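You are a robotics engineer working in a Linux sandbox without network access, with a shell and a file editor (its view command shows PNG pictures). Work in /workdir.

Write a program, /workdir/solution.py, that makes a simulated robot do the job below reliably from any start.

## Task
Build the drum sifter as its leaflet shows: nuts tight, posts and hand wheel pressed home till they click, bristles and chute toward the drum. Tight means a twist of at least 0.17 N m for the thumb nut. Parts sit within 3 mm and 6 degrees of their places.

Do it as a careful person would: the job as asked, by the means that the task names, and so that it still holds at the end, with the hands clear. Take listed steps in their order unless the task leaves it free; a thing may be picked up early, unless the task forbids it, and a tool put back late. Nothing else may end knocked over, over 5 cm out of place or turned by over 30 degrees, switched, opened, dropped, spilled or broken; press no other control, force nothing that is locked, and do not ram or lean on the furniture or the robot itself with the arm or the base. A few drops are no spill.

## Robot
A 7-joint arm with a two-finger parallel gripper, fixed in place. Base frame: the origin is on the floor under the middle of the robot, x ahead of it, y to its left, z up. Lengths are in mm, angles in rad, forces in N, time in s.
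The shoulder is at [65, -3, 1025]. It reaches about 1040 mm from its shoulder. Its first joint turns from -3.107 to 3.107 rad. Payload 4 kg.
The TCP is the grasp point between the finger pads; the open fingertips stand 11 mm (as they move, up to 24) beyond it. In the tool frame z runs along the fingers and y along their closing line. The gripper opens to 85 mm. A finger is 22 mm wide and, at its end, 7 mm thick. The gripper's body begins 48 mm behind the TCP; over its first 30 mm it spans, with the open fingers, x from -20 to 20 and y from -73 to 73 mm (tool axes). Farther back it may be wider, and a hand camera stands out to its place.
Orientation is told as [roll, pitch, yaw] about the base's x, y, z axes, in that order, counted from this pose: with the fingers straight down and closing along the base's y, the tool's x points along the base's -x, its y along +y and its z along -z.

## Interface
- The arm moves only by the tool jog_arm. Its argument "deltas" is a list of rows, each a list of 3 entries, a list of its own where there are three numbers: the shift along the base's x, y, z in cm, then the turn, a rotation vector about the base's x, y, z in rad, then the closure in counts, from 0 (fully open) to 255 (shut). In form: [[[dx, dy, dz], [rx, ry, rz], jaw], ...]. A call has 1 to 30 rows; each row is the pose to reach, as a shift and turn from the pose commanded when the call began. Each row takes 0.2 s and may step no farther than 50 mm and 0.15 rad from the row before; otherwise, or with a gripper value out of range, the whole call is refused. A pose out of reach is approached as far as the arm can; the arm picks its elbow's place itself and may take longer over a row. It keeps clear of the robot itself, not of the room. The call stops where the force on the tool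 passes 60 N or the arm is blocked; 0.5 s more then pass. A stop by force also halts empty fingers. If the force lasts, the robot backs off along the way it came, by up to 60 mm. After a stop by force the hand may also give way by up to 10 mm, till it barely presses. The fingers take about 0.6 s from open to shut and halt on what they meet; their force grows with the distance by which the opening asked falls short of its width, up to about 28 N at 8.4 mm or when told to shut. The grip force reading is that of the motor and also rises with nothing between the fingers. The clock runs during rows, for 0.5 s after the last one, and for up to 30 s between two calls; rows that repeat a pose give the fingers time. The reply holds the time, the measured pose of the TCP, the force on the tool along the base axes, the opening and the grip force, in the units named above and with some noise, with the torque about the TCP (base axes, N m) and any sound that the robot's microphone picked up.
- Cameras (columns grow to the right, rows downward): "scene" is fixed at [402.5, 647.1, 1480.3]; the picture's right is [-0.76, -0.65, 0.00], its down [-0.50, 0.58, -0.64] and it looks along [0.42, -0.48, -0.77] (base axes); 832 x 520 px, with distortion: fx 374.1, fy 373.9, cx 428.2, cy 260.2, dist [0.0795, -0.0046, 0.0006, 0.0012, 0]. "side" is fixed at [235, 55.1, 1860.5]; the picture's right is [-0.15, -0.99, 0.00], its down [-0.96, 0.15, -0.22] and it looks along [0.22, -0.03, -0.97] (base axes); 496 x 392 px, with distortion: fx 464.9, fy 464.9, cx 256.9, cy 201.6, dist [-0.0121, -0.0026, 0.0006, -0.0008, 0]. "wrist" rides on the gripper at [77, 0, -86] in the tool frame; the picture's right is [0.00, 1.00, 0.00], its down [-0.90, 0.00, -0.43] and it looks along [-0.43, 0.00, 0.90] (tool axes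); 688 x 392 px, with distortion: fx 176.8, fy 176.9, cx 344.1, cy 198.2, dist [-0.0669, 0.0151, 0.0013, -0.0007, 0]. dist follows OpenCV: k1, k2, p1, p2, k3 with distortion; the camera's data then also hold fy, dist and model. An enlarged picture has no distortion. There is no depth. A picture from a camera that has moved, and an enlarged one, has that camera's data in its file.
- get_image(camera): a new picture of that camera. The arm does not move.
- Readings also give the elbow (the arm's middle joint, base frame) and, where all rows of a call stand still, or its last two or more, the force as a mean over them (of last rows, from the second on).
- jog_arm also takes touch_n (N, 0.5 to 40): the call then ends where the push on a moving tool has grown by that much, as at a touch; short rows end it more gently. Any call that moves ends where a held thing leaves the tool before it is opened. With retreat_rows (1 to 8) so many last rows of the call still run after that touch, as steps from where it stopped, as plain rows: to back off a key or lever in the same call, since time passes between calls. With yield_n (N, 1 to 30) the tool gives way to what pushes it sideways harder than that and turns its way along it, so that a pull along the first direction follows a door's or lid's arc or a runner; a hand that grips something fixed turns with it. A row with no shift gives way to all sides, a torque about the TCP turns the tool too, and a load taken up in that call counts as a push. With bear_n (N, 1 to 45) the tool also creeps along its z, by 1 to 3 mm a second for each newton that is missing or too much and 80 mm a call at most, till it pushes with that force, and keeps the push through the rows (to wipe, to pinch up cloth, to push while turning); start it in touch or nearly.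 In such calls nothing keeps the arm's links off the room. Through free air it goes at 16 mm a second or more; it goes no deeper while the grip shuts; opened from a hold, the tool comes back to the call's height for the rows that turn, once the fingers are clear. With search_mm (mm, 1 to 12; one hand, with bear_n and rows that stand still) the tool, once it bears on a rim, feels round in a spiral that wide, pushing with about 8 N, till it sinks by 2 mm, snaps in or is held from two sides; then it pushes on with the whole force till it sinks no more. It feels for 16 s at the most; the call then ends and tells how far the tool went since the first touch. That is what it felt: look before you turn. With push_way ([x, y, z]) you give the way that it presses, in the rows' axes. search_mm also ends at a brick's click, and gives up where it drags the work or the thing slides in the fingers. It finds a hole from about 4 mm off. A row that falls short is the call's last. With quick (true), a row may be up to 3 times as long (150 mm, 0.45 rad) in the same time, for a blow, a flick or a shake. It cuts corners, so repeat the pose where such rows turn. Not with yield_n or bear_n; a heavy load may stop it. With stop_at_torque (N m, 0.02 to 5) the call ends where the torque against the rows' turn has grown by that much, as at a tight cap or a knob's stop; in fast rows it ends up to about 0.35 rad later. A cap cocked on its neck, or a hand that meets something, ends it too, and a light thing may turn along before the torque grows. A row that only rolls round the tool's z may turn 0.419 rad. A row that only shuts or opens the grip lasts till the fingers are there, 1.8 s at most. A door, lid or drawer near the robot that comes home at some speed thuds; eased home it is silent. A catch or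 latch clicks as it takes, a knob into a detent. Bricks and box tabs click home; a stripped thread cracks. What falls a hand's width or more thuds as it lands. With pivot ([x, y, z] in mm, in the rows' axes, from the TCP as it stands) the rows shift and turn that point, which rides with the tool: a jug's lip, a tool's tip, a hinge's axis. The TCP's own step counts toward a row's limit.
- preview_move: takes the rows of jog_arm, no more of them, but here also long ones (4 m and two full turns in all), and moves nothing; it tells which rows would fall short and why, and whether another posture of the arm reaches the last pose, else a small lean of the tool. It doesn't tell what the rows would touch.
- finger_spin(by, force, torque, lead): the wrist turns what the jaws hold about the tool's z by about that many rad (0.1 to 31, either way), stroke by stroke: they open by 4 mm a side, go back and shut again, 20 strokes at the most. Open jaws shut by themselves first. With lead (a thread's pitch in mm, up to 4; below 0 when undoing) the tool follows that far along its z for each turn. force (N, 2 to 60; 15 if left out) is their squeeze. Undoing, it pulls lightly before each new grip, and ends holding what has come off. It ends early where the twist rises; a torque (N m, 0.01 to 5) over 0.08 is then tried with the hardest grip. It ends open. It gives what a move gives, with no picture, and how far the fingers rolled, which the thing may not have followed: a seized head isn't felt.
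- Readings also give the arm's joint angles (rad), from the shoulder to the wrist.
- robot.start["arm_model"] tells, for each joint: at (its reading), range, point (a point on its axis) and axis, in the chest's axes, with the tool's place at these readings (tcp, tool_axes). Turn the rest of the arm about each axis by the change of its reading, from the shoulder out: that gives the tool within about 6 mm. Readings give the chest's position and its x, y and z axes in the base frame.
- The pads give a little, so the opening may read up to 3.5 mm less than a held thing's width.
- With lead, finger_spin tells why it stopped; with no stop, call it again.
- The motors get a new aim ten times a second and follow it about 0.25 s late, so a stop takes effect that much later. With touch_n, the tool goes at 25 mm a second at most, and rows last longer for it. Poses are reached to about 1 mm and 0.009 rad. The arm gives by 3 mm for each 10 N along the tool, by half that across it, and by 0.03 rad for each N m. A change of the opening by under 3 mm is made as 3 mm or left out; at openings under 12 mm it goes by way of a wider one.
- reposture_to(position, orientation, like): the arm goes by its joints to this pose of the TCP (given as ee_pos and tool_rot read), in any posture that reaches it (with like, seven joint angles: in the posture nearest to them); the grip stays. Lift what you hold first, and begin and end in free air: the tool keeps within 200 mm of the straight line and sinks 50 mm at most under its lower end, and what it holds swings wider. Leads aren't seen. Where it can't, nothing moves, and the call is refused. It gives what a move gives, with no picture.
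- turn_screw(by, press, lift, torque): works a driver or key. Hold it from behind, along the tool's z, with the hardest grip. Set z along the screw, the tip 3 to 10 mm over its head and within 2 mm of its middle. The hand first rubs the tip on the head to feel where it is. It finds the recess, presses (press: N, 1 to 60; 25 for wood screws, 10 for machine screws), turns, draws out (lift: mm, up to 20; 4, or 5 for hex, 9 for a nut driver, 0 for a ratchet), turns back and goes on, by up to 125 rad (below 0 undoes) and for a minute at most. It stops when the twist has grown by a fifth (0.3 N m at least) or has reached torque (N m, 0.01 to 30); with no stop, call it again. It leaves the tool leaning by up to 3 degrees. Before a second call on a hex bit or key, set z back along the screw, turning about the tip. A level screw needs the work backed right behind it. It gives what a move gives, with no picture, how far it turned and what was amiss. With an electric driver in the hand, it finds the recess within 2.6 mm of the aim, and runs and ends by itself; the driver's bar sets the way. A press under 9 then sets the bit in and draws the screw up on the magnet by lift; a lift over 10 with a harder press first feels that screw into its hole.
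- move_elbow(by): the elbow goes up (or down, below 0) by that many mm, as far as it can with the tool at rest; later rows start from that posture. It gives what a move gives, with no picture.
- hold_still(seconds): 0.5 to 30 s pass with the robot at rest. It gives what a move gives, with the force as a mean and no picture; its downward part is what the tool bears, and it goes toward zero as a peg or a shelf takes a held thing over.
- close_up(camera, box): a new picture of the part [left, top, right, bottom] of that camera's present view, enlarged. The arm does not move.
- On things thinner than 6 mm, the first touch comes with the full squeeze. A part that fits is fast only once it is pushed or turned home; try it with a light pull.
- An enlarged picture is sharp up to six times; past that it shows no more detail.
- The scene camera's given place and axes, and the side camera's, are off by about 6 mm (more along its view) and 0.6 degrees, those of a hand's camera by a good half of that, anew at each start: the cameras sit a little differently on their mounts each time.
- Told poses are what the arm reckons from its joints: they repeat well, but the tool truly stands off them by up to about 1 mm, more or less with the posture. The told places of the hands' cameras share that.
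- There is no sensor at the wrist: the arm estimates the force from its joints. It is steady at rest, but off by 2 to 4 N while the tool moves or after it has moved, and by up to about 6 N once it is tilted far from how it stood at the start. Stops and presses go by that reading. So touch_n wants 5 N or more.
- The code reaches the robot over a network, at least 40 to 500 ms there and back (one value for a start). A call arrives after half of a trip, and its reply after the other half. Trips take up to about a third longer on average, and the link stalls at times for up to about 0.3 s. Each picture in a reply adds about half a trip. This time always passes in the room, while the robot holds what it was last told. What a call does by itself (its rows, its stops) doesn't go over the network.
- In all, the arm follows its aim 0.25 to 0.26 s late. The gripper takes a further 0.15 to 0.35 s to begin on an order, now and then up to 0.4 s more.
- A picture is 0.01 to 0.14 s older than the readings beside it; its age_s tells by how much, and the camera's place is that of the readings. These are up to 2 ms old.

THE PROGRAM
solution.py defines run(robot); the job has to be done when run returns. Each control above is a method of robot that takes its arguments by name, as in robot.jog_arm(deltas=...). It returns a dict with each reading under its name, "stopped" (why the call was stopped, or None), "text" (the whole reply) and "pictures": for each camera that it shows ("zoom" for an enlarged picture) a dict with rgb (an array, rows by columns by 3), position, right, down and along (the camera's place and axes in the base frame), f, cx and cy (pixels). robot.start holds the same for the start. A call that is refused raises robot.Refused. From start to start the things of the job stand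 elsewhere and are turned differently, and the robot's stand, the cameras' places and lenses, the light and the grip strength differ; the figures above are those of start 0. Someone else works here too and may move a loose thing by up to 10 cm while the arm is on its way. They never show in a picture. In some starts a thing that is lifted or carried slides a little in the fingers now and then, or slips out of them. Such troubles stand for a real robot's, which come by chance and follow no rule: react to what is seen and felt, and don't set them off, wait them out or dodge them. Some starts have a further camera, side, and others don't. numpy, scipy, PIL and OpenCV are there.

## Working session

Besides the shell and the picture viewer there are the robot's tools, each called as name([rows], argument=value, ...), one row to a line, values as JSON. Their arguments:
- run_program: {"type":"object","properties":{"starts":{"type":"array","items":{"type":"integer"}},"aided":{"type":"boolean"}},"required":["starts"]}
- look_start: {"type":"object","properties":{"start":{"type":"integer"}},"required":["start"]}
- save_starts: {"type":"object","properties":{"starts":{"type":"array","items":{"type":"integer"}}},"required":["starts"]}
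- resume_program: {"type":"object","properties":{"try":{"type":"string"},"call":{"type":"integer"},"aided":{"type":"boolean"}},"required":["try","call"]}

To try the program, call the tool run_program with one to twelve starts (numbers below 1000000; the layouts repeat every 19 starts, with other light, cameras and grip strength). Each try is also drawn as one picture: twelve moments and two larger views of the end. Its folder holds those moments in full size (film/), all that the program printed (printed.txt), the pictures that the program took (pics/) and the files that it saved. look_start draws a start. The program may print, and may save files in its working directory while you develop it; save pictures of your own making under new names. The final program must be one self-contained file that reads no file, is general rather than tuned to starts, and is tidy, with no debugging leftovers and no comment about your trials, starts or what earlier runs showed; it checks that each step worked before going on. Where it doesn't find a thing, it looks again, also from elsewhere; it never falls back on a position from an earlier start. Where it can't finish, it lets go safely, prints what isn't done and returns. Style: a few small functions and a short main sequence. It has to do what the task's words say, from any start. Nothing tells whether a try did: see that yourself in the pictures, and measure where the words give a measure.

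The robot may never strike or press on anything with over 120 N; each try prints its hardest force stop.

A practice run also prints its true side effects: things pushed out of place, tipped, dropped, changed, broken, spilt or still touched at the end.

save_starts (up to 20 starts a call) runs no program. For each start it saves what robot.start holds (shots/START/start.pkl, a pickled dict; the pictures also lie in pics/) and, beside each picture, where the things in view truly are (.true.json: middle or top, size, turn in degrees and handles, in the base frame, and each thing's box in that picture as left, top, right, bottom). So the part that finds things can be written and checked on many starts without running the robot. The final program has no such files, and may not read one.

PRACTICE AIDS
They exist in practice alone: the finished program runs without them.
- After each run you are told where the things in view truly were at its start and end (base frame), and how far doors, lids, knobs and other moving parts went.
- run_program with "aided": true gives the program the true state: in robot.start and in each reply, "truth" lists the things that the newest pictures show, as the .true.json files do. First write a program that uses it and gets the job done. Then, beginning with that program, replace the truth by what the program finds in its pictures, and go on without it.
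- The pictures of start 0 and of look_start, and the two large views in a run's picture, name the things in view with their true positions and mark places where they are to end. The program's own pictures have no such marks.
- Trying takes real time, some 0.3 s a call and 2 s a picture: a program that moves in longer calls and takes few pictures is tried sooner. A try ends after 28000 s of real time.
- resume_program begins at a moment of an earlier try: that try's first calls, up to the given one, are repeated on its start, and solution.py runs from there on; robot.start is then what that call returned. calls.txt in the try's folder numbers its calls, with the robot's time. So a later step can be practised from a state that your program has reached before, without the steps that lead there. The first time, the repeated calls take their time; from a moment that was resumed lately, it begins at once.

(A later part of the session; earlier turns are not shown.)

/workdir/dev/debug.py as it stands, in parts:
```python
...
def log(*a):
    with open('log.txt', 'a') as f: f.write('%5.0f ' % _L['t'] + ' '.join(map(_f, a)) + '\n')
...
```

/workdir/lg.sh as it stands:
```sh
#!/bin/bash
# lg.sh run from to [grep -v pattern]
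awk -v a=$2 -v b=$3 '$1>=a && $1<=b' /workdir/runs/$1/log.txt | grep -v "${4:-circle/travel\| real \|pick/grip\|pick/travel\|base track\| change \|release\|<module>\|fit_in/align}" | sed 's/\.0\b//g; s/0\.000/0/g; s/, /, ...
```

```bash
cd /workdir && cat src/60_bench.py src/70_plan.py
```

```text
# ---------------------------------------------------------------- what is on the table

class Relief:
    """The heights of things as seen from above, in cells of 1 mm, and the same with ever wider margins."""
    CORNER, SIZE = np.array([-300, -800]), (1800, 1500)

    def __init__(self, things, table, clutter):
        quads = np.concatenate([apply(T, shape.quads) for shape, T in things])
        quads = quads[np.argsort(quads[..., 2].max(1))]
        self.heights, self.clutter = np.full(self.SIZE, table, 'f4'), clutter + np.float32(table)
        for cells, top in zip(self.cells(quads), quads[..., 2].max(1)):
            cv2.fillConvexPoly(self.heights, cells, max(float(top), table))

    @cached_property
    def wide(self):
        return cv2.dilate(np.maximum(self.heights, self.clutter), np.ones((37, 37)))

    @cached_property
    def margins(self):
        return [cv2.dilate(self.heights, cv2.getStructuringElement(cv2.MORPH_ELLIPSE, (n, n))) for n in (1, 3, 7, 13)]

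    @classmethod
    def cells(cls, points):
        return np.clip(points[..., :2] - cls.CORNER + 0.5, 0, np.array(cls.SIZE[::-1]) - 1).astype('i4')

    def depths(self, poses, points, maps):
        """For each map and pose: how far the deepest of the points lies under the heights."""
        points = (poses[:, :3].astype('f4') @ np.c_[points, np.ones(len(points))].T.astype('f4')).transpose(0, 2, 1)
        cells = self.cells(points)
        index = cells[..., 1] * self.SIZE[1] + cells[..., 0]
        return np.array([(heights.take(index) - points[..., 2]).max(1) for heights in maps])

    def crowding(self, poses, points):
        """A cost for coming near things, and a ban on running into them."""
        *depths, clutter = self.depths(poses, points, self.margins + [self.clutter])
        nearness = np.clip((np.array(depths) + [[0.5], [1.5], [2.5], [4]]) / 1.5, 0, 1)
        return BAN * (depths[0] > 2) + [40, 15, 6, 2] @ nearness + clutter.clip(0, 40) / 4


def carve(views, table):
    """Heights of unknown things: of places where no view looks through to plain wood."""
    rows, columns = np.mgrid[2:Relief.SIZE[0]:4, 2:Relief.SIZE[1]:4]
    ground = np.dstack([columns + Relief.CORNER[0], rows + Relief.CORNER[1], np.full(rows.shape, table)])
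    levels = np.arange(6, 70, 4)
    votes = np.zeros((len(levels), *rows.shape), 'f4')
    for view in views:
        busy = cv2.dilate((~view.mask('wood') | (norm(view.ridges, axis=2) > 0.3)).astype('f4'), np.ones((5, 5)))
        ballot = np.where(view.hue.any(2), 4 * busy - 3, 0).astype('f4')
        points, up = apply(inv(view.camera), ground).astype('f4'), view.camera[2, :3].astype('f4')
        for vote, level in zip(votes, levels):
            vote += sample(ballot, view.pixels(points + float(level) * up))
    heights = ((votes > 1.5) * levels[:, None, None]).max(0).astype('f4')
    return cv2.resize(heights, Relief.SIZE[::-1], interpolation=cv2.INTER_NEAREST)


class Thing:
    def __init__(self, shape, pose=None):
        self.shape, self.pose, self.doubts = shape, pose, []

    @property
    def middle(self):
        return middles(self.shape, self.pose)


WALL = Shape('white', [block(-900, 900, 350, 400, 0, 700)])
GAZES = product(steps_about('z', 16), [turn(x=a) @ turn(y=b) @ DOWN for a in (-0.5, 0, 0.5) for b in np.arange(-2, 3) / 4])


class Bench:
    """Knows where things are, looks for them, and takes the arm between them."""

    def __init__(self, arm):
        self.arm, self.mount, self.table, self.wood = arm, np.eye(4), None, None
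        self.base, self.leaflet, self.parts = Thing(BASE), Thing(LEAFLET), []
        self.clutter = np.full(Relief.SIZE, 170, 'f4')
        self.held, self.hold = None, None

    def things(self, *but):
        return [thing for thing in [self.base, self.leaflet, *self.parts] if thing.pose is not None and thing not in but]

    def relief(self, but=None):
        things = [(thing.shape, thing.pose) for thing in self.things(but, self.held)]
        return Relief(things + [(WALL, self.base.pose)], self.table, self.clutter)

    def awkward(self, poses):
        """Strain, and a ban on taking the wrist near the wall and its rail."""
        return strain(poses) + BAN * (place_of(inv(self.base.pose) @ poses, (0, 0, -WRIST))[:, 1] > 210)

    def bulk(self):
        """Points on the hand and on what it holds, in the tool's axes."""
        load = [apply(self.hold, self.held.shape.cloud[::4])] if self.held else []
        return np.concatenate([hand(round(self.arm.width)).cloud, *load])

    def travel(self, target):
        """Goes over everything to the target, coming down on it from above."""
        self.arm.straighten()
        path = route(self.arm.pose, target)
        relief, heights = self.relief(), path[:, 2, 3].copy()
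        needed = heights + relief.depths(path, self.bulk(), [relief.wide])[0] + 18
        apart = abs(np.arange(len(path))[:, None] - np.arange(len(path)))
        path[:, 2, 3] = np.maximum(heights, (needed - 28 * (apart - 1).clip(0)).max(1))
        stops = [self.arm.pose, *path, target]
        return self.arm.follow(np.concatenate([line(a, b, 48) for a, b in zip(stops, stops[1:])] + [[target]]))

    def view(self, picture, subject, *fingers):
        """A view in which all known things but the subject hide what is behind them."""
        view = View(picture, self.mount, self.wood, *fingers)
        for thing in self.things(subject):
            view.screen(thing.shape, thing.pose)
            if thing is self.leaflet or thing.shape.colour == subject.shape.colour:
                view.erase(thing.shape, thing.pose)
        return view

    def glance(self, subject, point, radius):
        if self.held:
            self.held.pose = self.arm.pose @ self.hold
        return self.view(self.arm.picture(point, radius), subject, apply(self.arm.pose, hand(round(self.arm.width)).walls))

    def circle(self, subject, count, distance, radius):
        """Views of a thing from several sides."""
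        point, eye, relief = subject.middle, place_of(self.arm.camera), self.relief()
        rays = np.array([[-np.sin(a), 0, np.cos(a)] for a in (-0.1, 0.3)])
        poses = shift(*point) @ product(GAZES, [shift(*-eye - distance * k * ray) for ray in rays for k in (1, 1.3, 1.7)])
        poses = poses[self.awkward(poses) < BAN]
        sights = place_of(poses, eye) - point
        hiders = np.concatenate([apply(thing.pose, thing.shape.walls) for thing in self.things(subject, self.held)])
        blocked = [hidden(point - spot[None], hiders - spot)[0] for spot in point + sights]
        costs = (strain(poses) + 5 * norm(sights, axis=1) / distance + 12 * np.array(blocked) + 2 * poses[:, 2, 2]
                 + 30 * (0.75 - unit(sights)[:, 2]).clip(0) + 100 * (relief.depths(poses, self.bulk(), [relief.wide])[0] > -20))
        views = []
        for _ in range(count):
            best = np.argmin(costs + 0.5 * abs(posture(poses) - posture(self.arm.pose[None])).sum(1))
            self.travel(poses[best])
            views.append(self.glance(subject, point, radius))
            costs += 10 * np.exp((unit(sights) @ unit(sights[best]) - 1) / 0.12)
        return views

    def sweep(self):
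        """Pictures from two arcs high over the table."""
        arcs = [(a, 340, -0.3, pi / 2) for a in range(110, -56, -22)] + [(a, 560, 0, -pi / 2) for a in range(-55, 111, 11)]
        self.arm.slide(shift(z=1065 - self.arm.pose[2, 3]) @ self.arm.pose, 45)
        pictures = []
        for heading, reach, lean, side in arcs:
            pose = shift(*SHOULDER) @ turn(z=np.radians(heading)) @ shift(reach, 0, 40) @ turn(y=lean) @ turn(z=side) @ DOWN
            self.arm.follow(route(self.arm.pose, pose)[1:])
            pictures.append(self.arm.robot.close_up(camera='wrist', box=[172, 14, 516, 210])['pictures']['zoom'])
        return pictures

    def find_base(self, pictures):
        """Finds the base and the leaflet behind it, and learns from the base how the camera sits."""
        self.wood = wood_of(pictures)
        views = [View(picture, np.eye(4), self.wood) for picture in pictures]
        base, score = find(BASE, views, np.arange(690, 800, 10), lambda poses: poses[:, 2, 2] > 0)
        if score < 0.2:
            return False
        views = [view for view in views if view.bares(BASE, base[None])[0]]
        self.mount, self.base.pose = calibrate(base, views)
        self.table = self.base.pose[2, 3]
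        self.leaflet.pose = find(LEAFLET, [self.view(picture, self.leaflet) for picture in pictures], [self.table + 3],
                                 lambda poses: (norm(place_of(poses) - place_of(base), axis=1) < 400)
                                 & (poses[:, :3, 1] @ base[:3, 1] > 0.95))[0]
        log('coarse', self.mount, self.base.pose)  # dev
        close = self.circle(self.base, 6, 230, 150)
        self.mount, self.base.pose = calibrate(self.base.pose, close + views[::3])
        self.table = self.base.pose[2, 3]
        log('fine', self.mount, self.base.pose); keep('calib', close + views)  # dev
        return True

    def seek(self, thing, views, reach=None):
        """Looks for a thing within reach of where it was, or all over the table."""
        others = [other.middle for other in self.things(thing) if other.shape is thing.shape] + thing.doubts
        levels = self.table + np.array([0, 9] if thing.shape.tips else [0])
        if reach and thing.shape.tips:
            levels = [*levels, self.table + PLATE, lowest(thing.shape, thing.pose)]

        def allowed(poses):
            points = middles(thing.shape, poses)
            near = norm(points - thing.middle, axis=1) < reach if reach else (
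                abs(apply(inv(self.base.pose), points)[:, :2]) < [620, 340]).all(1)
            return np.all([near] + [norm(points - other, axis=1) > 16 for other in others], 0)
        found = [find(thing.shape, views, levels, allowed)]
        if reach:
            found.append(settle(thing.shape, thing.pose, views))
        log_found(thing, found, views, reach)  # dev
        return max(found[::-1], key=lambda f: f[1])

    def find_parts(self, pictures, parts):
        """Finds the parts one after the other; what is left in the pictures is clutter."""
        views = [View(picture, self.mount, self.wood) for picture in pictures]
        views = [view for view in views if view.mask('wood').mean() > 0.15]
        for thing in self.things(*parts) + parts:
            if thing in parts:
                thing.pose = self.seek(thing, views)[0]
            for view in views if thing.pose is not None else []:
                view.screen(thing.shape, thing.pose)
                view.erase(thing.shape, thing.pose)
        self.clutter = carve(views, self.table)

    def locate(self, thing):
        """Measures a thing from close by; where it isn't there, looks round from higher up, then everywhere."""
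        radius = thing.shape.radius
        for scope in ('close', 'wide', 'close', 'all', 'close', 'all', 'close'):
            if scope == 'all' and thing is not self.base:
                thing.doubts += [thing.middle] * (thing.pose is not None)
                self.find_parts(self.sweep(), [thing])
            elif scope == 'wide' and thing.pose is not None:
                pose, score = self.seek(thing, self.circle(thing, 3, 330, 220), 260)
                thing.pose = pose if score > 0.25 else thing.pose
            elif thing.pose is not None:
                pose, score = self.seek(thing, self.circle(thing, 2, max(190, 1.6 * radius), radius + 35), radius + 40)
                if score > 0.33:
                    moved, thing.pose = norm(middles(thing.shape, pose) - thing.middle), pose
                    if moved < 25:
                        thing.doubts = []
                        return True
        return False


# ---------------------------------------------------------------- the kit, and ways to take its parts

Grip = namedtuple('Grip', 'tool width cost')
Plan = namedtuple('Plan', 'cost pose grip goal')


def grips(centre, yaw, width, depths, cost=0, lean=np.eye(4)):
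    """Tool poses at a part: pads on both sides of centre, the tips so deep past it, at all angles about the pads' axis."""
    frames = product(shift(*centre) @ turn(z=yaw) @ lean @ steps_about('y', 24) @ DOWN, steps_about('z', 2))
    return [Grip(frame @ shift(z=depth - fingertip(width)), width, cost + 2 * k)
            for frame in frames for k, depth in enumerate(depths)]


def wall_grips(half_length):
    return [grip for centre, yaw in [((0, 47.7, 22), 0), ((half_length - 2.3, 0, 22), -pi / 2)]
            for grip in grips(centre, yaw, 3, (10,), lean=turn(x=-0.133))]


def fits_hand(shape, grip):
    """Whether only the pads touch the part."""
    points, boxes = apply(inv(grip.tool), shape.cloud)[:, None], hand_boxes(grip.width + 2)
    return not ((points > boxes[:, ::2]) & (points < boxes[:, 1::2])).all(2).any()


class Kind:
    """A kind of part: its places on the base, the turns that leave it alike, its grips and its way in."""

    def __init__(self, name, shape, places, twins, grips, entry, way=-UP):
        self.name, self.shape, self.places, self.twins, self.entry, self.way = name, shape, places, twins, entry, way
        self.grips = [grip for grip in grips if fits_hand(shape, grip)]


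class Part(Thing):
    def __init__(self, kind, place):
        super().__init__(kind.shape)
        self.kind, self.place, self.fast = kind, place, False


HALVES, ROUND = steps_about('z', 2), steps_about('z', 24)
KIT = [
    Kind('long pan', LONG_PAN, [shift(-36, 0, PLATE)], HALVES, wall_grips(62), 20),
    Kind('short pan', SHORT_PAN, [shift(72, 0, PLATE)], HALVES, wall_grips(30), 20),
    Kind('stand', STAND, [shift(x, 0, PLATE) for x in (120, -120)], HALVES,
         grips((0, 0, 80), pi / 2, 18, (12, 6)) + grips((0, 0, 70), 0, 80, (6, 0, -3), 10), 136),
    Kind('drum', DRUM, [shift(z=112)], steps_about('x', 48), grips((90.5, 0, 0), 0, 8, (13, 9), lean=turn(y=0.1))
         + grips((-90.5, 0, 0), 0, 8, (13, 9), 3, turn(y=-0.1)), 22),
    Kind('keeper', KEEPER, [shift(x, 0, 118) for x in (120, -120)], about(shift(z=6), product(HALVES, RESTS[:2])),
         grips((0, 0, 6), pi / 2, 18, (2.5, 0, -2)) + grips((0, 0, 6), 0, 80, (2.5, 0, -2), 10), 35),
    Kind('nut', NUT, [shift(x, y, 130) for x, y in RODS], ROUND, grips((0, 0, 10), 0, 22, (5, 2.5, 0.5)), 23),
    Kind('wheel', WHEEL, [shift(141, 0, 112) @ turn(y=pi / 2)], ROUND, grips((0, 0, 16), 0, 46.5, (8, 5, 2)), 31,
         np.array([-1.0, 0, 0])),
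    Kind('post', POST, [shift(x, y, PLATE) for x, y in SOCKETS], ROUND,
         grips((0, 0, 110), 0, 14, (20, 12, 4)) + grips((0, 0, 80), 0, 14, (0, -2.5), 10), 28),
    Kind('brush', BRUSH, [shift(0, 68, 157.5)], about(shift(z=9), steps_about('y', 2)),
         grips((0, -13, 9), 0, 44, (5.5, 3, 0)), 22),
    Kind('hopper', HOPPER, [shift(-108, 0, 167.5)], np.eye(4)[None],
         grips((0, 0, 26), 0, 58, (12, 6)) + grips((0, 0, 26), pi / 2, 56, (12, 6)), 22)]


def reach_costs(bench, relief, poses, grips, gap, rise):
    """The cost of taking each grip at the best of the part's poses, and the index of that pose."""
    tools = product(poses, [grip.tool for grip in grips])
    widths = np.tile([grip.width for grip in grips], len(poses))
    lean = np.arccos(-tools[:, 2, 2].clip(-1, 1))
    costs = 8 * lean ** 2 + BAN * (lean > 1.07)
    for measure in (bench.awkward, lambda T: bench.awkward(shift(z=rise) @ T)):
        if (costs < BAN).any():
            costs[costs < BAN] += measure(tools[costs < BAN]) / 2
    for width in set(widths[costs < BAN]):
        chosen = (widths == width) & (costs < BAN)
        points = np.concatenate([hand(min(width + 2 * gap, OPEN)).cloud, hand(width).cloud[:400]])
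        costs[chosen] += relief.crowding(tools[chosen], points)
    costs = costs.reshape(len(poses), -1)
    return costs.min(0), costs.argmin(0)


def plan(bench, part, goals, grips):
    """The best grip to take the part from where it is to one of the goals."""
    relief, poses = bench.relief(part), part.pose @ part.kind.twins
    taking, pose = reach_costs(bench, relief, poses, grips, 6, 90)
    leaving, goal = reach_costs(bench, relief, goals, grips, 3.5, part.kind.entry)
    costs = taking + leaving + [grip.cost for grip in grips]
    best = costs.argmin()
    return Plan(costs[best], poses[pose[best]], grips[best], goals[goal[best]])


def best_goal(bench, part, goals, width):
    """The least cost of bringing the part to one of the goals as it is held, and that goal."""
    costs, index = reach_costs(bench, bench.relief(part), goals, [Grip(inv(bench.hold), width, 0)], 3.5, part.kind.entry)
    return costs[0], goals[index[0]]


def plan_fitting(bench, part):
    """Nuts are turned about the tool's axis, and the wide grip would catch a keeper's stand."""
    suits = {NUT: lambda grip: grip.tool[2, 2] < -0.99, KEEPER: lambda grip: grip.width < 40}.get(part.shape, bool)
    return plan(bench, part, bench.base.pose @ part.place @ part.kind.twins, list(filter(suits, part.kind.grips)))


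def plan_parking(bench, part, spot):
    """To a clear spot on the table, as upright as it can be set down."""
    plans = []
    for rest in RESTS:
        rest = shift(*spot[:2], bench.table - lowest(part.shape, rest)) @ shift(*-middles(part.shape, rest)[:2]) @ rest
        found = plan(bench, part, about(shift(*spot), ROUND) @ rest, part.kind.grips)
        plans.append(found._replace(cost=found.cost + 35 * (1 - (rest @ part.kind.twins)[:, 2, 2].max())))
    return min(plans, key=lambda found: found.cost)
```

```bash
cd /workdir && cat src/80_job.py dev/debug.py; cat dev/lib.py; ls dev runs | head -100; free -m; nproc
```

```text
# ---------------------------------------------------------------- the job

def offset(bench, part):
    """How far the part is from its place: across its way in, short along it, and by angle."""
    poses = inv(bench.base.pose) @ part.pose @ part.kind.twins
    axis = {NUT: 2, POST: 2, WHEEL: 2, DRUM: 0}.get(part.shape)
    angles = norm(rotvec(inv(part.place) @ poses), axis=1) if axis is None else np.arccos(
        (poses[:, :3, axis] @ part.place[:3, axis]).clip(-1, 1))
    error = middles(part.shape, part.place) - middles(part.shape, poses[angles.argmin()])
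    short = error @ part.kind.way
    return norm(error - short * part.kind.way), short, angles.min()


def seated(bench, part):
    across, short, angle = offset(bench, part)
    log('offset', part.kind.name, across, short, angle, part.fast)  # dev
    return np.hypot(across, short) < 3 and angle < 0.1 and (part.fast or part.shape not in FASTENED)


def holding(bench, width):
    return abs(bench.arm.width - width + 1) < 4 and bench.arm.width > 1.5


def pick(bench, part, move):
    """Checks from right above that the part is still there, and grips it."""
    arm, shape = bench.arm, part.shape
    arm.grip(move.grip.width + 12)
    bench.travel(shift(z=60) @ move.pose @ move.grip.tool @ shift(z=-25))
    view = bench.glance(part, part.middle, shape.radius + 35)
    pose = refine(shape, move.pose, [view], [1.5, 1.5, 0.3, 0, 0, 1 / shape.radius], reaches=(8, 4, 2))
    log_found(part, [(pose, support(shape, pose, [view]))], [view], 'hover')  # dev
    if support(shape, pose, [view]) < 0.28:
        return False
    part.pose, tool = pose, pose @ move.grip.tool
    if arm.slide(tool @ shift(z=-25), 15, touch_n=10) and arm.slide(tool, 5, touch_n=8):
        arm.grip(0)
        if holding(bench, move.grip.width):
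            bench.held, bench.hold = part, shift(y=-place_of(inv(arm.pose) @ tool)[1]) @ inv(arm.pose) @ pose
            return True
    release(bench, move.grip.width + 5)
    return False


def release(bench, width):
    """Opens a little and backs off."""
    arm = bench.arm
    if bench.held:
        bench.held.pose, bench.held = arm.pose @ bench.hold, None
    arm.grip(width + 7)
    arm.follow([*line(arm.pose, arm.pose @ shift(z=-30), 10), shift(z=20) @ arm.pose @ shift(z=-30)])


def measure_hold(bench, width):
    part, tool = bench.held, bench.arm.pose
    view = bench.glance(part, middles(part.shape, tool @ bench.hold), part.shape.radius + 25)
    pose, score = find_held(part.shape, part.pose, view, tool @ shift(z=fingertip(width) - 8))
    if score > 0.2:
        bench.hold = inv(tool) @ pose


def track_base(bench, view):
    """Follows the base, and all that is on it, where it has been pushed a little."""
    base = refine(BASE, bench.base.pose, [view], [2, 2, 0, 0, 0, 0.008], bench.base.pose, (10, 6, 3, 2))
    log_found(bench.base, [(base, support(BASE, base, [view]))], [view], 'track')  # dev
    for part in bench.parts:
        if part.pose is not None and part is not bench.held and offset(bench, part)[0] < 6:
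            part.pose = base @ inv(bench.base.pose) @ part.pose
    bench.base.pose = base


def align(bench, width):
    """Brings the held part before its place, by pictures of both. Returns the tool's target, if there is room for it."""
    arm, part = bench.arm, bench.held
    back = shift(*-bench.base.pose[:3, :3] @ part.kind.way * part.kind.entry)
    goal = part.place
    for attempt in range(4):
        if not attempt or off > 2:
            cost, goal = best_goal(bench, part, bench.base.pose @ part.place @ part.kind.twins, width)
            goal = inv(bench.base.pose) @ goal
            log('goal', cost)  # dev
            if cost > BAN:
                return None
        target = bench.base.pose @ goal @ inv(bench.hold)
        arm.slide(back @ target, 8) if attempt and off < 2 else bench.travel(shift(z=15) @ back @ target)
        if not holding(bench, width):
            return None
        track_base(bench, bench.glance(bench.base, (place_of(arm.pose) + middles(part.shape, bench.base.pose @ goal)) / 2, 200))
        measure_hold(bench, width)
        change = inv(target) @ bench.base.pose @ goal @ inv(bench.hold)
        off = max(norm(place_of(change)) / 2.5, norm(rotvec(change)) / 0.04)
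        log('change', change)  # dev
        if attempt and off < 1:
            break
    arm.slide(back @ target @ change, 5)
    return target @ change


def advance(arm, target, way, force, step=2.5):
    """Goes on along the way till it touches; tells how far short of the target it is."""
    arm.slide(shift(*way * 4) @ target, step, touch_n=force)
    return (place_of(target) - place_of(arm.pose)) @ way


def lay(bench, part, target, way):
    """Lowers the part; where it catches, feels for the way on."""
    arm = bench.arm
    for _ in range(3):
        if advance(arm, target, way, 7) < 2.5:
            return True
        arm.feel(way, 9, 3)
        target = shift(*way * ((place_of(target) - place_of(arm.pose)) @ way)) @ arm.pose
    return advance(arm, target, way, 7) < 2.5


def click(bench, part, target, way):
    """Presses the part home till it clicks."""
    for force in (8, 12, 16):
        short = advance(bench.arm, target, way, force, 2)
        part.fast = part.fast or 'snap' in bench.arm.text or 'click' in bench.arm.text
        if part.fast or short > 10:
            break
    return part.fast


def screw(bench, part, target, way):
    """Sets the nut on its thread and spins it tight."""
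    arm = bench.arm
    if advance(arm, target, way, 5, 1.5) > 14:
        return False
    for _ in range(4):
        arm.note(arm.robot.finger_spin(by=21, force=20, torque=0.25, lead=1.5))
        if 'twist' in arm.text:
            part.fast = True
            break
    bench.held, part.pose = None, bench.base.pose @ part.place
    return True


FASTENED = {NUT: screw, WHEEL: click, POST: click}


def fit_in(bench, part, move, started):
    """Puts the held part in its place; started tells that it is already part of the way in."""
    arm, way = bench.arm, bench.base.pose[:3, :3] @ part.kind.way
    for attempt in range(3):
        if started and not attempt:
            target = shift(*way * offset(bench, part)[1]) @ arm.pose
        else:
            arm.slide(shift(*-way * part.kind.entry) @ target, 5, touch_n=8) if attempt else None
            target = align(bench, move.grip.width)
        if target is None:
            return False
        if FASTENED.get(part.shape, lay)(bench, part, target, way):
            return True
    arm.slide(shift(*-way * part.kind.entry) @ target, 5, touch_n=8)
    return False


def park(bench, goal, width):
    """Sets the held part down on the table."""
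    bench.travel(shift(z=25) @ goal @ inv(bench.hold))
    if holding(bench, width):
        measure_hold(bench, width)
        advance(bench.arm, shift(z=-3) @ goal @ inv(bench.hold), -UP, 5, 1.5)


def install(bench, part, spot):
    """Brings one part to its place, by way of the clear spot where no one grip will do."""
    for _ in range(8):
        if not bench.locate(part):
            return False
        if seated(bench, part):
            return True
        across, short, angle = offset(bench, part)
        started = across < 4 and short < part.kind.entry and angle < 0.2
        move = plan_fitting(bench, part)
        direct = move.cost < BAN
        log_plan(part, move)  # dev
        if not direct:
            move = plan_parking(bench, part, spot)
            log_plan(part, move)  # dev
        if move.cost > BAN:
            return False
        if not pick(bench, part, move):
            continue
        if not started:
            bench.arm.slide(shift(z=35) @ bench.arm.pose, 8)
        if not direct:
            park(bench, move.goal, move.grip.width)
        elif not fit_in(bench, part, move, started) and holding(bench, move.grip.width):
            upright = shift(*spot[:2], bench.table - lowest(part.shape, move.goal @ np.diag([1, 1, 1, 0])))
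            park(bench, upright @ shift(*-place_of(move.goal)) @ move.goal, move.grip.width)
        if bench.held and not holding(bench, move.grip.width):
            part.pose, bench.held = bench.arm.pose @ bench.hold, None
            part.pose = shift(z=bench.table - lowest(part.shape, part.pose)) @ part.pose
            log('LOST', part.kind.name, part.pose)  # dev
        release(bench, move.grip.width)
    return False


def run(robot):
    bench = Bench(Arm(robot))
    pictures = bench.sweep()
    if not bench.find_base(pictures):
        print('Not done: the base was not found.')
        return
    bench.parts = [Part(kind, place) for kind in KIT for place in kind.places]
    bench.find_parts(pictures, sorted(bench.parts, key=lambda part: -part.shape.radius * (part.shape is not POST)))
    keep_survey(bench, pictures)  # dev
    spot = bench.parts[0].middle
    if LIMIT == 0: return  # dev
    for part in bench.parts:
        if skipped(bench, part): continue  # dev
        log('==== PART', part.kind.name, part.place); note_time()  # dev
        if not install(bench, part, spot):
            print(f'Not done: the {part.kind.name} and all after it.')
            break
    bench.arm.slide(shift(z=1050 - bench.arm.pose[2, 3]) @ bench.arm.pose, 40)
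    finish_log(bench)  # dev


# ---- development aids
import pickle, time, traceback, re
LIMIT = 99
_L = dict(n=0, t=0, lines=[], t0=time.time(), ims=[], quiet=False)
def _f(a):
    if isinstance(a, np.ndarray) and a.shape == (4, 4):
        return '<%.1f %.1f %.1f | %.3f %.3f %.3f>' % (*a[:3, 3], *rotvec(a))
    if isinstance(a, (float, np.floating)): return '%.3g' % a
    if isinstance(a, np.ndarray): return str(a.round(1).tolist())
    return str(a)
def log(*a):
    with open('log.txt', 'a') as f: f.write('%5.0f ' % _L['t'] + ' '.join(map(_f, a)) + '\n')
def note_time(): log('real', round(time.time() - _L['t0']))
def log_reply(r):
    _L['t'] = r['time_s']; _L['n'] += 1
    ex = [l for l in r['text'].split('\n') if l and not l.startswith(('time_s', 'ee_pos', 'tool_rot', 'force:', 'moment:', 'gripper_width', 'grip_force', 'joint', 'elbow', 'chest', 'mean force'))]
    who = [f.name for f in traceback.extract_stack()[-7:-2] if f.name not in ('follow', 'run', 'install', 'slide')][-2:]
    log('  .', '/'.join(who), r['ee_pos'], 'F', r['force'], 'w', r['gripper_width'], 'q', np.array(r['joint angles'])[[2, 4, 5, 6]], ' '.join(ex).replace('; the commanded pose is now the measured one', '').replace(": the force on the tool changed by as much as was asked; the commanded pose now lies on the row's line, as far along as the tool got", ' TOUCH').replace('the tool went since the first touch', 'went')[:230] if _L['n'] > 1 else '')
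def _draw(v, pairs, tag):
    im = np.ascontiguousarray(v.rgb[:, :, ::-1])
    for (sh, T), col in zip(pairs, [(0, 255, 0), (0, 0, 255), (255, 0, 255)]):
        if T is None: continue
        for u in outline(sh, v, inv(v.camera) @ T)[1]: cv2.circle(im, tuple(np.round(u * 16).astype(int)), 9, col, -1, cv2.LINE_AA, 4)
    k = len(_L['ims']); _L['ims'].append(k)
    cv2.putText(im, f'{k} {tag}', (3, 18), 0, .65, (0, 0, 0), 4); cv2.putText(im, f'{k} {tag}', (3, 18), 0, .65, (255, 255, 255), 1)
    cv2.imwrite('d%03d.jpg' % k, im, [cv2.IMWRITE_JPEG_QUALITY, 88])
    return k
def _name(t): return t.kind.name if hasattr(t, 'kind') else 'base'
def _slim(v): return dict(rgb=v.rgb, f=v.f, middle=v.middle, told=v.told, camera=v.camera, screens=v.screens.astype('f4'), fingers=v.fingers)
def log_found(thing, found, views, reach):
    best = max(found[::-1], key=lambda f: f[1]); ks = []
    if reach:
        ks = [_draw(v, [(thing.shape, best[0])], '%s %s %.2f' % (_name(thing), _f(reach), best[1])) for v in views]
        pickle.dump(dict(name=_name(thing), was=thing.pose, found=found, views=[_slim(v) for v in views]), open('v%03d.pkl' % ks[0], 'wb'))
    d = '' if thing.pose is None or best[0] is None else middles(thing.shape, best[0]) - thing.middle
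    log('found', _name(thing), reach, [round(float(f[1]), 2) for f in found], best[0], 'moved', d, 'pics', ks)
def log_hold(shape, T, view, pads, found):
    b = int(np.argmax([f[1] for f in found])); name = [k.name for k in KIT if k.shape is shape][0]
    k = _draw(view, [(shape, found[b][0])], 'hold %s %.2f' % (name, found[b][1]))
    pickle.dump(dict(name=name, was=T, found=found, pads=pads, views=[_slim(view)]), open('v%03d.pkl' % k, 'wb'))
    log('hold', b, '%.2f/%.2f' % (found[0][1], max(f[1] for f in found[1:])), inv(pads) @ found[b][0] @ inv(T) @ pads, 'pic', k)
_STARTS = [[270.4, 372.0, 990.1], [133.3, 439.5, 1017.4], [276.7, 386.4, 1008.4], [435.9, 175.4, 995.2], [267.8, 359.8, 1058.6], [483.6, 249.0, 1055.0], [162.5, 429.8, 1057.1], [234.8, 378.4, 1085.1], [459.3, 26.4, 1032.0], [469.8, 43.4, 1089.0], [473.1, -41.2, 1035.8], [520.1, 55.9, 988.2], [278.5, 415.4, 1044.2], [510.9, 23.4, 1032.8], [535.3, 55.6, 1020.3], [273.3, 355.6, 1029.1], [75.0, 453.7, 992.0], [366.1, 371.0, 1008.5], [122.5, 443.1, 1071.8]]
ONLY = {}
def skipped(bench, part):
    k = int(norm(np.array(_STARTS) - bench.arm.robot.start['ee_pos'], axis=1).argmin())
    return k in ONLY and part.kind.name.split()[-1] not in ONLY[k]
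def log_plan(part, m):
    a, b = m.pose @ m.grip.tool, m.goal @ m.grip.tool
    log('plan', m.cost, 'w', m.grip.width, 'gc', m.grip.cost, 'lean', np.degrees(np.arccos(-np.clip([a[2, 2], b[2, 2]], -1, 1))), 'q', posture(np.array([a, b]))[:, 2:])
def keep(name, views): pickle.dump([_slim(v) for v in views], open(name + '.pkl', 'wb'))
def keep_survey(bench, pictures):
    pickle.dump(dict(pictures=pictures, mount=bench.mount, wood=bench.wood, base=bench.base.pose, leaflet=bench.leaflet.pose, clutter=bench.clutter.astype('u1'), camera=bench.arm.camera,
                     parts=[(p.kind.name, p.pose) for p in bench.parts]), open('survey.pkl', 'wb'))
def finish_log(bench): note_time(); print('robot s', round(_L['t']), 'real', round(time.time() - _L['t0']))
import glob,pickle,json,time,sys
for _f in sorted(glob.glob('/workdir/src/*.py')): exec(compile(open(_f).read(),_f,'exec'))
np.set_printoptions(precision=3,suppress=True,linewidth=170)
D=pi/180
def log(*a): pass
log_hold=log_found=log
import os
os.system('rm -f /workdir/pics/a.png')
def survey_of(s,mount=np.eye(4)):
    d=pickle.load(open(f'/workdir/sv/{s}.pkl','rb')); P=[v['pic'] for v in d['views']]; w=wood_of(P); return [View(p,mount,w) for p in P]
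def truth_of(s):
    T={}
    for f in glob.glob(f'/workdir/shots/{s%19}/pics/*.true.json'):
        for t in json.load(open(f))['things']: T[(t['name'],tuple(t['centre']))]=t
    return [T[k] for k in sorted(T)]
NAMES={'long catch pan':LONG_PAN,'short catch pan':SHORT_PAN,'drum stand':STAND,'axle keeper':KEEPER,'mesh drum':DRUM,'drum brush':BRUSH,'feed hopper':HOPPER,'thumb nut':NUT,'hand wheel':WHEEL,'metal post':POST}
def draw(v,pairs,k=1,col=(255,255,0)):
    im=cv2.resize(v.rgb[:,:,::-1],None,fx=k,fy=k,interpolation=cv2.INTER_CUBIC)
    for sh,T in pairs:
        for u in (outline(sh,v,inv(v.camera)@T)[1]+.5)*k-.5: cv2.circle(im,tuple(np.round(u*16).astype(int)),int(8*k**.5),col,-1,cv2.LINE_AA,4)
    return im
def crop(v,sh,T,size=(330,260),kmax=4,pad=30):
    uv=np.clip(v.pixels(apply(inv(v.camera)@T,sh.corners)),0,v.rgb.shape[1::-1]); c=(uv.max(0)+uv.min(0))/2; ext=np.ptp(uv,axis=0)+pad
    k=min(size[0]/ext[0],size[1]/ext[1],kmax); return cv2.getRectSubPix(draw(v,[(sh,T)],k),size,tuple(c*k))
def label(im,t): cv2.putText(im,t,(3,14),0,.45,(0,0,0),3); cv2.putText(im,t,(3,14),0,.45,(255,255,255),1); return im
def sheet(ims,cols,f='a'):
    ims=list(ims); h=max(i.shape[0] for i in ims); w=max(i.shape[1] for i in ims)
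    ims=[cv2.copyMakeBorder(i,0,h-i.shape[0],0,w-i.shape[1],0) for i in ims]
    while len(ims)%cols: ims.append(ims[0]*0)
    cv2.imwrite(f'/workdir/pics/{f}.png',np.vstack([np.hstack(ims[i:i+cols]) for i in range(0,len(ims),cols)]))
KINDS={k.name:k.shape for k in KIT}; KINDS['base']=BASE
def unslim(d,wood):
    v=View(dict(rgb=d['rgb'],f=d['f'],cx=d['middle'][0],cy=d['middle'][1],position=d['told'][:3,3],right=d['told'][:3,0],down=d['told'][:3,1],along=d['told'][:3,2]),inv(d['told'])@d['camera'],wood)
    v.screens=d['screens'].astype(float); v.fingers=d.get('fingers',len(hand(18).walls)); return v
def survey(r): return pickle.load(open(f'/workdir/runs/{r}/survey.pkl','rb'))
def case(r,k):
    d=pickle.load(open(f'/workdir/runs/{r}/v{k:03d}.pkl','rb')); w=survey(r)['wood']; d['views']=[unslim(v,w) for v in d['views']]; d['shape']=KINDS[d['name']]; return d
def F(a): return '<%.1f %.1f %.1f | %.3f %.3f %.3f>' % (*a[:3, 3], *rotvec(a))
dev:
bad.py
base.py
c1.py
c2.py
c3.py
c4.py
c5.py
cal.pkl
cal0.npy
colors.pkl
colors.py
cr.py
debug.py
eng.py
exp.py
h1.py
h2.py
kin.py
lib.py
m1.py
m2.py
m3.py
mh.py
mont.py
ortho.py
pics.py
rel.py
run.py
t1.py
t10.py
t2.py
t3.py
t4.py
t5.py
t6.py
t7.py
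t8.py
t9.py

runs:
002_start0
003_start0
004_start0
005_start0
006_start4
007_start16
008_start0
009_start0
010_start0
011_start0
012_start0
012_start19
013_start0
013_start1
013_start2
013_start3
013_start4
013_start5
013_start6
013_start7
013_start8
013_start9
014_start10
014_start11
014_start12
014_start13
014_start14
014_start15
014_start16
014_start17
014_start18
015_start3
015_start5
016_start12
016_start3
016_start5
017_start12
017_start13
017_start14
017_start15
017_start17
017_start3
017_start7
               total        used        free      shared  buff/cache   available
Mem:            3984         318        3243          13         646        3666
Swap:              0           0           0
2
```

```bash
cd /workdir && ls pics start0 start0/pics | head -60; cat dev/c3.py dev/c5.py; ./lg.sh 017_start14 160 400 | head -60
```

```text
pics:
a.png
b.png
m0.png
m12.png
m18.png
m6.png

start0:
pics

start0/pics:
000_scene.json
000_scene.png
000_side.json
000_side.png
000_wrist.json
000_wrist.png
from lib import *
R=['017_start3','016_start5','017_start12','017_start13','017_start14','017_start17']
data=[]
for r in R:
    s=survey(r); V=[unslim(v,s['wood']) for v in pickle.load(open(f'/workdir/runs/{r}/calib.pkl','rb'))[:3]]
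    for v in V: v.screens=v.screens[:0]
    data.append((inv(s['mount'])@inv(s['camera']),V))
def match(sh,v,M,sig=.6):
    p,uv,n=outline(sh,v,M)
    if len(p)<3: return 0
    o,w=v.steps(uv,n,3); return (w*np.exp(-.5*(o/sig)**2)).max(1).mean()
def pads(p):
    h,t,L,x,d=p; return Shape('black',[block(-x,x,h,h+d,t-L,t),block(-x,x,-h-d,-h,t-L,t)])
def score(p,show=False):
    P=pads(p); S=[];X=[]
    for M,V in data:
        best=None
        for x0 in ([0,0,0],[-1.5,0,-1.5]):
            x=x0+fit([(P,v) for v in V],lambda x:[M@shift(*(x+x0))]*3,[3,3,3],(9,5,3,2)); s=np.mean([match(P,v,M@shift(*x)) for v in V])
            if best is None or s>best[0]: best=(s,x)
        S.append(best[0]); X.append(best[1])
    if show: print(np.array(X),np.mean(X,0),np.array(S))
    return np.mean(S)
p=np.array([42.65,fingertip(OPEN),37,11,7]); best=score(p)
for step in (1,.5,.25):
  for k in (2,3,4,0,2):
    for sg in (1,-1):
        while True:
            q=p.copy(); q[k]+=sg*step; s=score(q)
            if s<=best: break
            p,best=q,s
  print(p,best,flush=True)
score(p,True)
P=pads(p); M,V=data[0]; v=V[1]; x=fit([(P,v)],lambda x:[M@shift(*x)],[3,3,3],(9,5,3,2)); v.camera=inv(M@shift(*x)); sheet([draw(v,[(P,np.eye(4))],3)[750:,400:1700]],1)
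from lib import *
import re
COR={'017_start3':[-1.66,0,1.49],'017_start12':[-2.1,-1.06,-.29],'017_start17':[.38,.38,.64]}
def cases(name):
    out=[]
    for r,c in COR.items():
        s=survey(r); mount=inv(inv(s['mount'])@inv(s['camera'])@shift(*c)); mount=inv(s['camera'])@mount
        for l in open(f'/workdir/runs/{r}/log.txt'):
            m=re.search(r'found %s (\S+) .*pics \[(\d+)'%name,l)
            if m:
                d=case(r,int(m[2])); T,sc=max(d['found'],key=lambda f:f[1])
                for v in d['views']: v.camera=v.told@mount; v.hue=v.log=v.log
                if sc>.2 and T[2,2]>.97 and T[2,3]<743: out.append((m[1],T,d['views']))
    return out
def errs(sh,v,M):
    p,uv,n=outline(sh,v,M); o,w=v.steps(uv,n,3); return (w*np.exp(-.5*(o/1.)**2)).max(1).mean()
def test(sh,C):
    Z=[];S=[]
    for k,T,V in C:
        T=shift(T[0,3],T[1,3],740); T=refine(sh,T,V,[3,3,6,0,0,0],reaches=(8,5,3,2)); Z.append((k=='hover',T[2,3]-740)); S.append(np.mean([errs(sh,v,inv(v.camera)@T) for v in V]))
    Z=np.array(Z); return 'hover %.1f+-%.1f pair %.1f+-%.1f match %.3f'%(Z[Z[:,0]==1,1].mean(),Z[Z[:,0]==1,1].std(),Z[Z[:,0]==0,1].mean(),Z[Z[:,0]==0,1].std(),np.mean(S))
C=cases('nut')[:30]; print(len(C))
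for R,b,h in [(11.1,3,5),(11,3,5),(11.25,3,5),(11.4,3,5),(11.25,3.15,5),(11.25,2.85,5),(11.25,3,4),(11.25,3,6),(11.25,3,3)]:
    print(R,b,h,test(Shape('yellow',[lathe([(b,.3),(b,0),(6.5,0),(6.5,h),(R,h),(R,15),(b,15),(b,14.7)],sides=36)]),C))
C=cases('wheel'); print(len(C))
for R,f,c,h in [(23.3,21,2,7),(23,21,2,7),(23,21.5,1.5,7),(23,22,1,7),(23.5,21.5,1.5,7),(23,21.5,1.5,9),(23,21.5,1.5,5),(24,22,2,7)]:
    print(R,f,c,h,test(Shape('black',[lathe([(0,0),(9,0),(9,h),(f,h),(R,h+c),(R,25-c),(f,25),(0,25)],sides=36)]),C))
  164 found post hover [0.64] <653.7 -241.2 748 | 0 0 2.384> moved [0,0.1,0] pics [2]
  168   . pick [653.4,-240.6,886.5] F [0,-0.5,0.5] w 25.6 q [0.2,-0.2,1.3,-0.3] 
  169   . pick [653.9,-241.1,862.8] F [-0.3,0.7,1.5] w 25.6 q [0.2,-0.2,1.3,-0.3] 
  172 goal 3.2e-05
  177   . align/travel [635.1,266.4,915] F [-0.1,-0.3,-1.7] w 14 q [-0.2,0.1,1.4,0.5] 
  177 hold 5 0.14/0.15 <16.1 -0.2 -47.6 | 0.002 -1.027 0.008> pic 4
  179 hold 0 0.15/0.13 <0 -0 0.1 | -0.004 0.002 -0> pic 6
  185   . click/advance [634.9,265.5,873.3] F [1.6,1,0.9] w 14 q [-0.2,0.1,1.3,0.5] stopped in row 17 TOUCH
  187   . click/advance [636.2,265.9,873.2] F [-0.8,-0.4,7.5] w 14 q [-0.2,0.1,1.3,0.5] 
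  188   . click/advance [635.9,266.7,873.1] F [-1.6,-1.4,12.8] w 14 q [-0.2,0.2,1.3,0.5] 
  190   . fit_in [635.7,264.5,889.8] F [0.4,0.6,-3.1] w 14 q [-0.2,0.1,1.3,0.5] 
  190 goal 3.2e-05
  192   . align/travel [635,265.9,915.8] F [-0.4,0.6,-1.2] w 14 q [-0.2,0.1,1.4,0.5] 
  192 hold 0 0.20/0.17 <0.4 -0.1 0.2 | -0.001 -0.011 -0> pic 8
  194 hold 3 0.14/0.14 <-20 1.4 40 | -0.004 0.057 -0.017> pic 10
  200   . click/advance [635.7,266.4,873.4] F [-1.3,1.2,1.8] w 14 q [-0.2,0.2,1.3,0.5] stopped in row 16 TOUCH
  201   . click/advance [635.3,265.9,873.2] F [-2,-0.2,6.7] w 14 q [-0.2,0.2,1.3,0.5] 
  202   . click/advance [636.6,266.2,873] F [-3.2,-0.4,13.3] w 14 q [-0.2,0.1,1.3,0.5] 
  204   . fit_in [634.4,264.7,889.7] F [-0.2,1.1,-1.3] w 14 q [-0.2,0.1,1.3,0.5] 
  204 goal 3.2e-05
  207   . align/travel [635.4,266.1,915.6] F [-0.9,0.4,-2] w 14 q [-0.3,0.2,1.4,1] 
  207 hold 0 0.28/0.24 <0.2 0.7 -0 | -0.001 -0.008 -0> pic 12
  209 hold 2 0.27/0.35 <-53.5 0.1 36.7 | 0.002 1.401 -0.002> pic 14
  209 goal 1.02e+03
  212   . park/travel [595.7,266.2,973.6] F [-0.2,-0.1,-0.6] w 14 q [-0.2,0,2.1,0.7] out of reach,approached as far as the arm can: row 7 (row 7: joint 6 at its end (1 is at the shoulder); s
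  212 hold 0 0.19/0.18 <-0.9 0.2 -0.6 | -0.003 -0.014 0.005> pic 15
  215   . park/advance [588.8,265.3,965.3] F [-1.4,0.5,-2.3] w 14 q [-0,-0.1,2,0.7] out of reach,approached as far as the arm can: row 9 (row 9: joint 6 at its end (1 is at the shoulder); sh
```

View /workdir/start0/pics/000_scene.png

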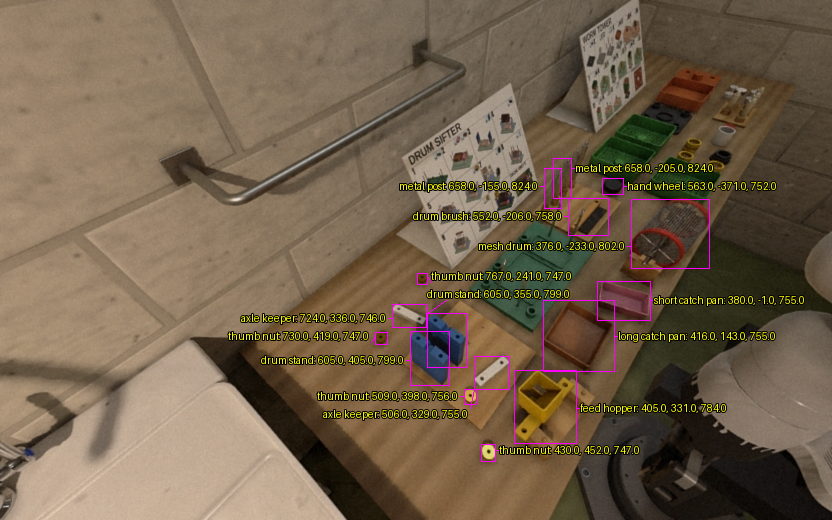

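```bash
cd /workdir && grep -h "screw\|click" runs/017_start17/log.txt | sed 's/\.0\b//g; s/, /,/g' | cut -c1-330 | tail -22; grep -h "click" runs/017_start13/log.txt | sed 's/\.0\b//g; s/, /,/g' | cut -c1-250 | head -8; grep -h "feel" runs/01*/log.txt | cut -c1-330 | head -5
```

```text
  694   . screw/advance [599.3,164.5,912.5] F [0.7,0.8,1.7] w 22.9 q [-0.1,0,1.2,0.2] stopped in row 8 TOUCH
  702   . screw/advance [600.4,164.1,912.5] F [0.9,1.2,1.7] w 22.9 q [-0.1,0.1,1.2,0.4] stopped in row 9 TOUCH
  742   . screw/advance [599,162.9,912.4] F [1,1.5,0.2] w 21.1 q [-0.1,0.1,1.1,0.4] stopped in row 9 TOUCH
  753   . screw/advance [598.3,167.3,912.1] F [0.7,1.8,1.4] w 21.1 q [0.2,-0.2,1.2,-1] stopped in row 8 TOUCH
  762   . screw/advance [601.8,167.4,911.6] F [1.2,0.1,0.7] w 21.1 q [0.4,-0.3,1.2,-1.7] stopped in row 8 TOUCH
  811   . screw/advance [599.7,168.2,903.9] F [0.6,-0.1,0.9] w 21.1 q [-0.2,0.4,1.1,1.4] stopped in row 12 TOUCH
  880   . fit_in/screw [598.9,168.9,903.6] F [0.5,0,0] w 32.6 q [1,-0.5,1.2,-3] fingers rolled: 17.628 strokes: 6
  913   . fit_in/screw [598.5,171.6,912.1] F [-1.1,1.4,0.9] w 0 q [0.2,0.1,1.1,-0.3] fingers rolled: 3.142 strokes: 2 stopped: the grip shut on nothing
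  915   . fit_in/screw [598.5,171.5,912.1] F [-1.2,1.5,0.7] w 0 q [0.2,0.1,1.1,-0.3] fingers rolled: 0 strokes: 0 stopped: the jaws are shut,and hold nothing
  917   . fit_in/screw [598.5,171.5,912.1] F [-1.2,1.6,0.6] w 0 q [0.2,0.1,1.1,-0.3] fingers rolled: 0 strokes: 0 stopped: the jaws are shut,and hold nothing
  940   . screw/advance [604.8,166.1,901.4] F [0.6,-0.2,-0.2] w 23.7 q [0.3,-0.2,1.4,-1.1] stopped in row 5 TOUCH
 1000   . fit_in/screw [606.4,165.7,902.3] F [-1.1,-0.2,-0.6] w 35.1 q [0.7,-0.5,1.5,-2.8] fingers rolled: 14.486 strokes: 6
 1027   . fit_in/screw [605.5,165.2,902.7] F [-0.3,0.4,0] w 32.6 q [0.3,-0.2,1.4,-1.4] fingers rolled: 2.339 strokes: 3 stopped: the twist at the wrist rose to the torque asked for
 1104   . screw/advance [547.9,-74.1,905.5] F [0.8,-1.3,0.3] w 22.9 q [0.7,-0.4,1.1,-1.4] stopped in row 11 TOUCH
 1164   . fit_in/screw [547.9,-74.8,903.3] F [0,1.2,0] w 34.4 q [1,-0.7,1.2,-3.1] fingers rolled: 14.486 strokes: 6
 1234   . fit_in/screw [547.4,-74.3,900.2] F [0.3,1,0.5] w 32.6 q [1,-0.7,1.2,-3.1] fingers rolled: 15.708 strokes: 6
 1293   . fit_in/screw [548,-75.2,899.5] F [-0.1,1.2,-0.6] w 32.6 q [0.3,-0.2,1,-0.9] fingers rolled: 7.645 strokes: 6 stopped: the twist at the wrist rose to the torque asked for
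 1348   . screw/advance [602.3,-73.4,904.8] F [0,-0.5,1.7] w 22.9 q [0.5,-0.3,1.2,-1.4] stopped in row 14 TOUCH
 1407   . fit_in/screw [601.8,-74.9,902.8] F [1.4,0.7,-0.2] w 34.4 q [0.8,-0.6,1.2,-2.8] fingers rolled: 14.137 strokes: 6
 1480   . fit_in/screw [601.9,-75.8,900.5] F [0.2,0.3,0.5] w 32.6 q [0.9,-0.6,1.2,-3] fingers rolled: 15.882 strokes: 6
 1540   . fit_in/screw [601.9,-75.5,899.5] F [1,-0.4,0.8] w 32.6 q [0.2,-0.2,1.1,-0.7] fingers rolled: 9.477 strokes: 6 stopped: the twist at the wrist rose to the torque asked for
 1588   . click/advance [574.9,-122,863.1] F [0.2,0.9,2.6] w 47.7 q [0.3,-0.8,1.6,-0.7] heard: snap stopped in row 18 TOUCH
  189   . click/advance [585.3,164.9,871.3] F [-1.6,-1.7,1.3] w 13.6 q [-0.7,0.5,1.1,0.9] stopped in row 16 TOUCH
  190   . click/advance [585,165,871.2] F [-1.5,-1.2,7.7] w 13.6 q [-0.7,0.5,1.1,0.9] 
  192   . click/advance [585.4,165.1,871] F [-2,-3,14] w 13.6 q [-0.7,0.5,1.1,0.9] 
  209   . click/advance [586.3,163.2,871.3] F [-0.5,-0.4,4.6] w 13.6 q [0.4,-0.3,1.1,-1.1] 
  210   . click/advance [586.7,163.1,871.1] F [-2.4,-0.3,10.8] w 13.6 q [0.4,-0.3,1.1,-1.1] 
  211   . click/advance [586.1,164.7,870.3] F [-4,-0.7,15.1] w 13.6 q [0.4,-0.3,1.1,-1.1] heard: snap
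  260   . click/advance [465.8,163.4,887.8] F [-1.5,-1.3,1.9] w 14 q [-0.5,0.3,0.9,0.4] stopped in row 9 TOUCH
  282   . click/advance [495.4,111.9,920.4] F [-1.3,-0.8,0.2] w 14 q [0.5,0,0.9,-1.4] 
  246   . lay/feel [572.7, 24.9, 980.6] F [0.4, -0.1, 7.2] w 18 the tool went since the first touch: [-0.3, -0.1, -1.3]
  259   . lay/feel [570.1, 27.0, 899.8] F [-0.5, -0.8, 0.5] w 18 the tool went since the first touch: [-1.0, 2.4, -80.2]
  317   . lay/feel [576.4, 263.5, 974.3] F [-1.4, 2.2, 6.2] w 18 the tool went since the first touch: [1.4, -1.8, -0.8]
  336   . lay/feel [579.1, 266.9, 971.7] F [-1.2, -2.1, 7.4] w 18 the tool went since the first touch: [-1.4, 3.4, 0.0]
  354   . lay/feel [578.8, 270.1, 971.8] F [-3.1, 0.3, 8.2] w 18 the tool went since the first touch: [-0.7, 3.4, 0.1]
```

```bash
cd /workdir && python3 - <<'E'
import re,glob,collections
S=collections.defaultdict(list)
for f in glob.glob('runs/01[567]_*/log.txt'):
    for l in open(f):
        m=re.search(r'found (\D+?) (None|hover|track|[\d.]+) \[([^\]]*)\]',l)
        if m:
            k=m[2] if not m[2][0].isdigit() else ('wide' if m[2]=='260' else 'close')
            S[m[1],k].append(max(map(float,m[3].split(','))))
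for k in sorted(S): 
    v=sorted(S[k]); print(k,len(v),' '.join('%02d'%(100*x) for x in (v if len(v)<16 else v[:12]+[v[len(v)//2]]+v[-2:])))
E
```

```text
('base', 'track') 155 18 20 22 23 23 24 24 26 26 26 27 27 49 66 66
('brush', 'None') 10 60 61 63 64 65 65 66 67 67 67
('drum', 'None') 10 52 52 54 56 57 59 60 61 62 62
('drum', 'close') 10 46 53 54 55 56 56 57 57 60 61
('drum', 'hover') 5 45 49 49 51 52
('hopper', 'None') 10 63 64 64 68 68 73 73 73 73 74
('keeper', 'None') 20 42 55 57 63 63 63 65 66 66 67 68 68 68 78 78
('keeper', 'close') 36 44 47 52 52 52 54 54 56 57 57 57 59 71 85 86
('keeper', 'hover') 27 19 46 48 48 51 53 56 68 70 72 74 75 76 82 82
('keeper', 'wide') 2 51 53
('long pan', 'None') 10 53 56 60 61 63 63 64 64 66 67
('long pan', 'close') 11 33 41 46 49 51 54 55 56 56 60 62
('long pan', 'hover') 5 60 60 61 61 68
('long pan', 'wide') 1 53
('nut', 'None') 42 28 28 55 56 56 59 63 65 67 68 68 69 72 79 79
('nut', 'close') 43 05 06 36 37 37 39 39 40 40 40 41 41 48 60 63
('nut', 'hover') 33 10 14 15 19 20 21 21 23 23 32 34 36 49 72 75
('nut', 'wide') 1 27
('post', 'None') 42 16 20 28 35 37 39 39 43 44 45 48 49 61 67 69
('post', 'close') 8 16 19 19 35 39 41 42 42
('post', 'hover') 3 50 56 64
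('post', 'wide') 1 21
('short pan', 'None') 10 59 62 62 64 65 66 68 68 69 69
('short pan', 'close') 10 56 57 59 62 63 63 64 66 68 70
('short pan', 'hover') 5 56 62 62 64 68
('stand', 'None') 20 47 49 56 56 57 57 59 60 60 61 61 62 61 68 71
('stand', 'close') 20 45 48 55 56 56 60 60 62 65 65 65 65 65 67 68
('stand', 'hover') 10 42 46 49 49 50 54 59 61 66 66
('wheel', 'None') 10 43 46 47 48 48 48 50 51 51 52
('wheel', 'close') 2 36 41
('wheel', 'hover') 1 47
```

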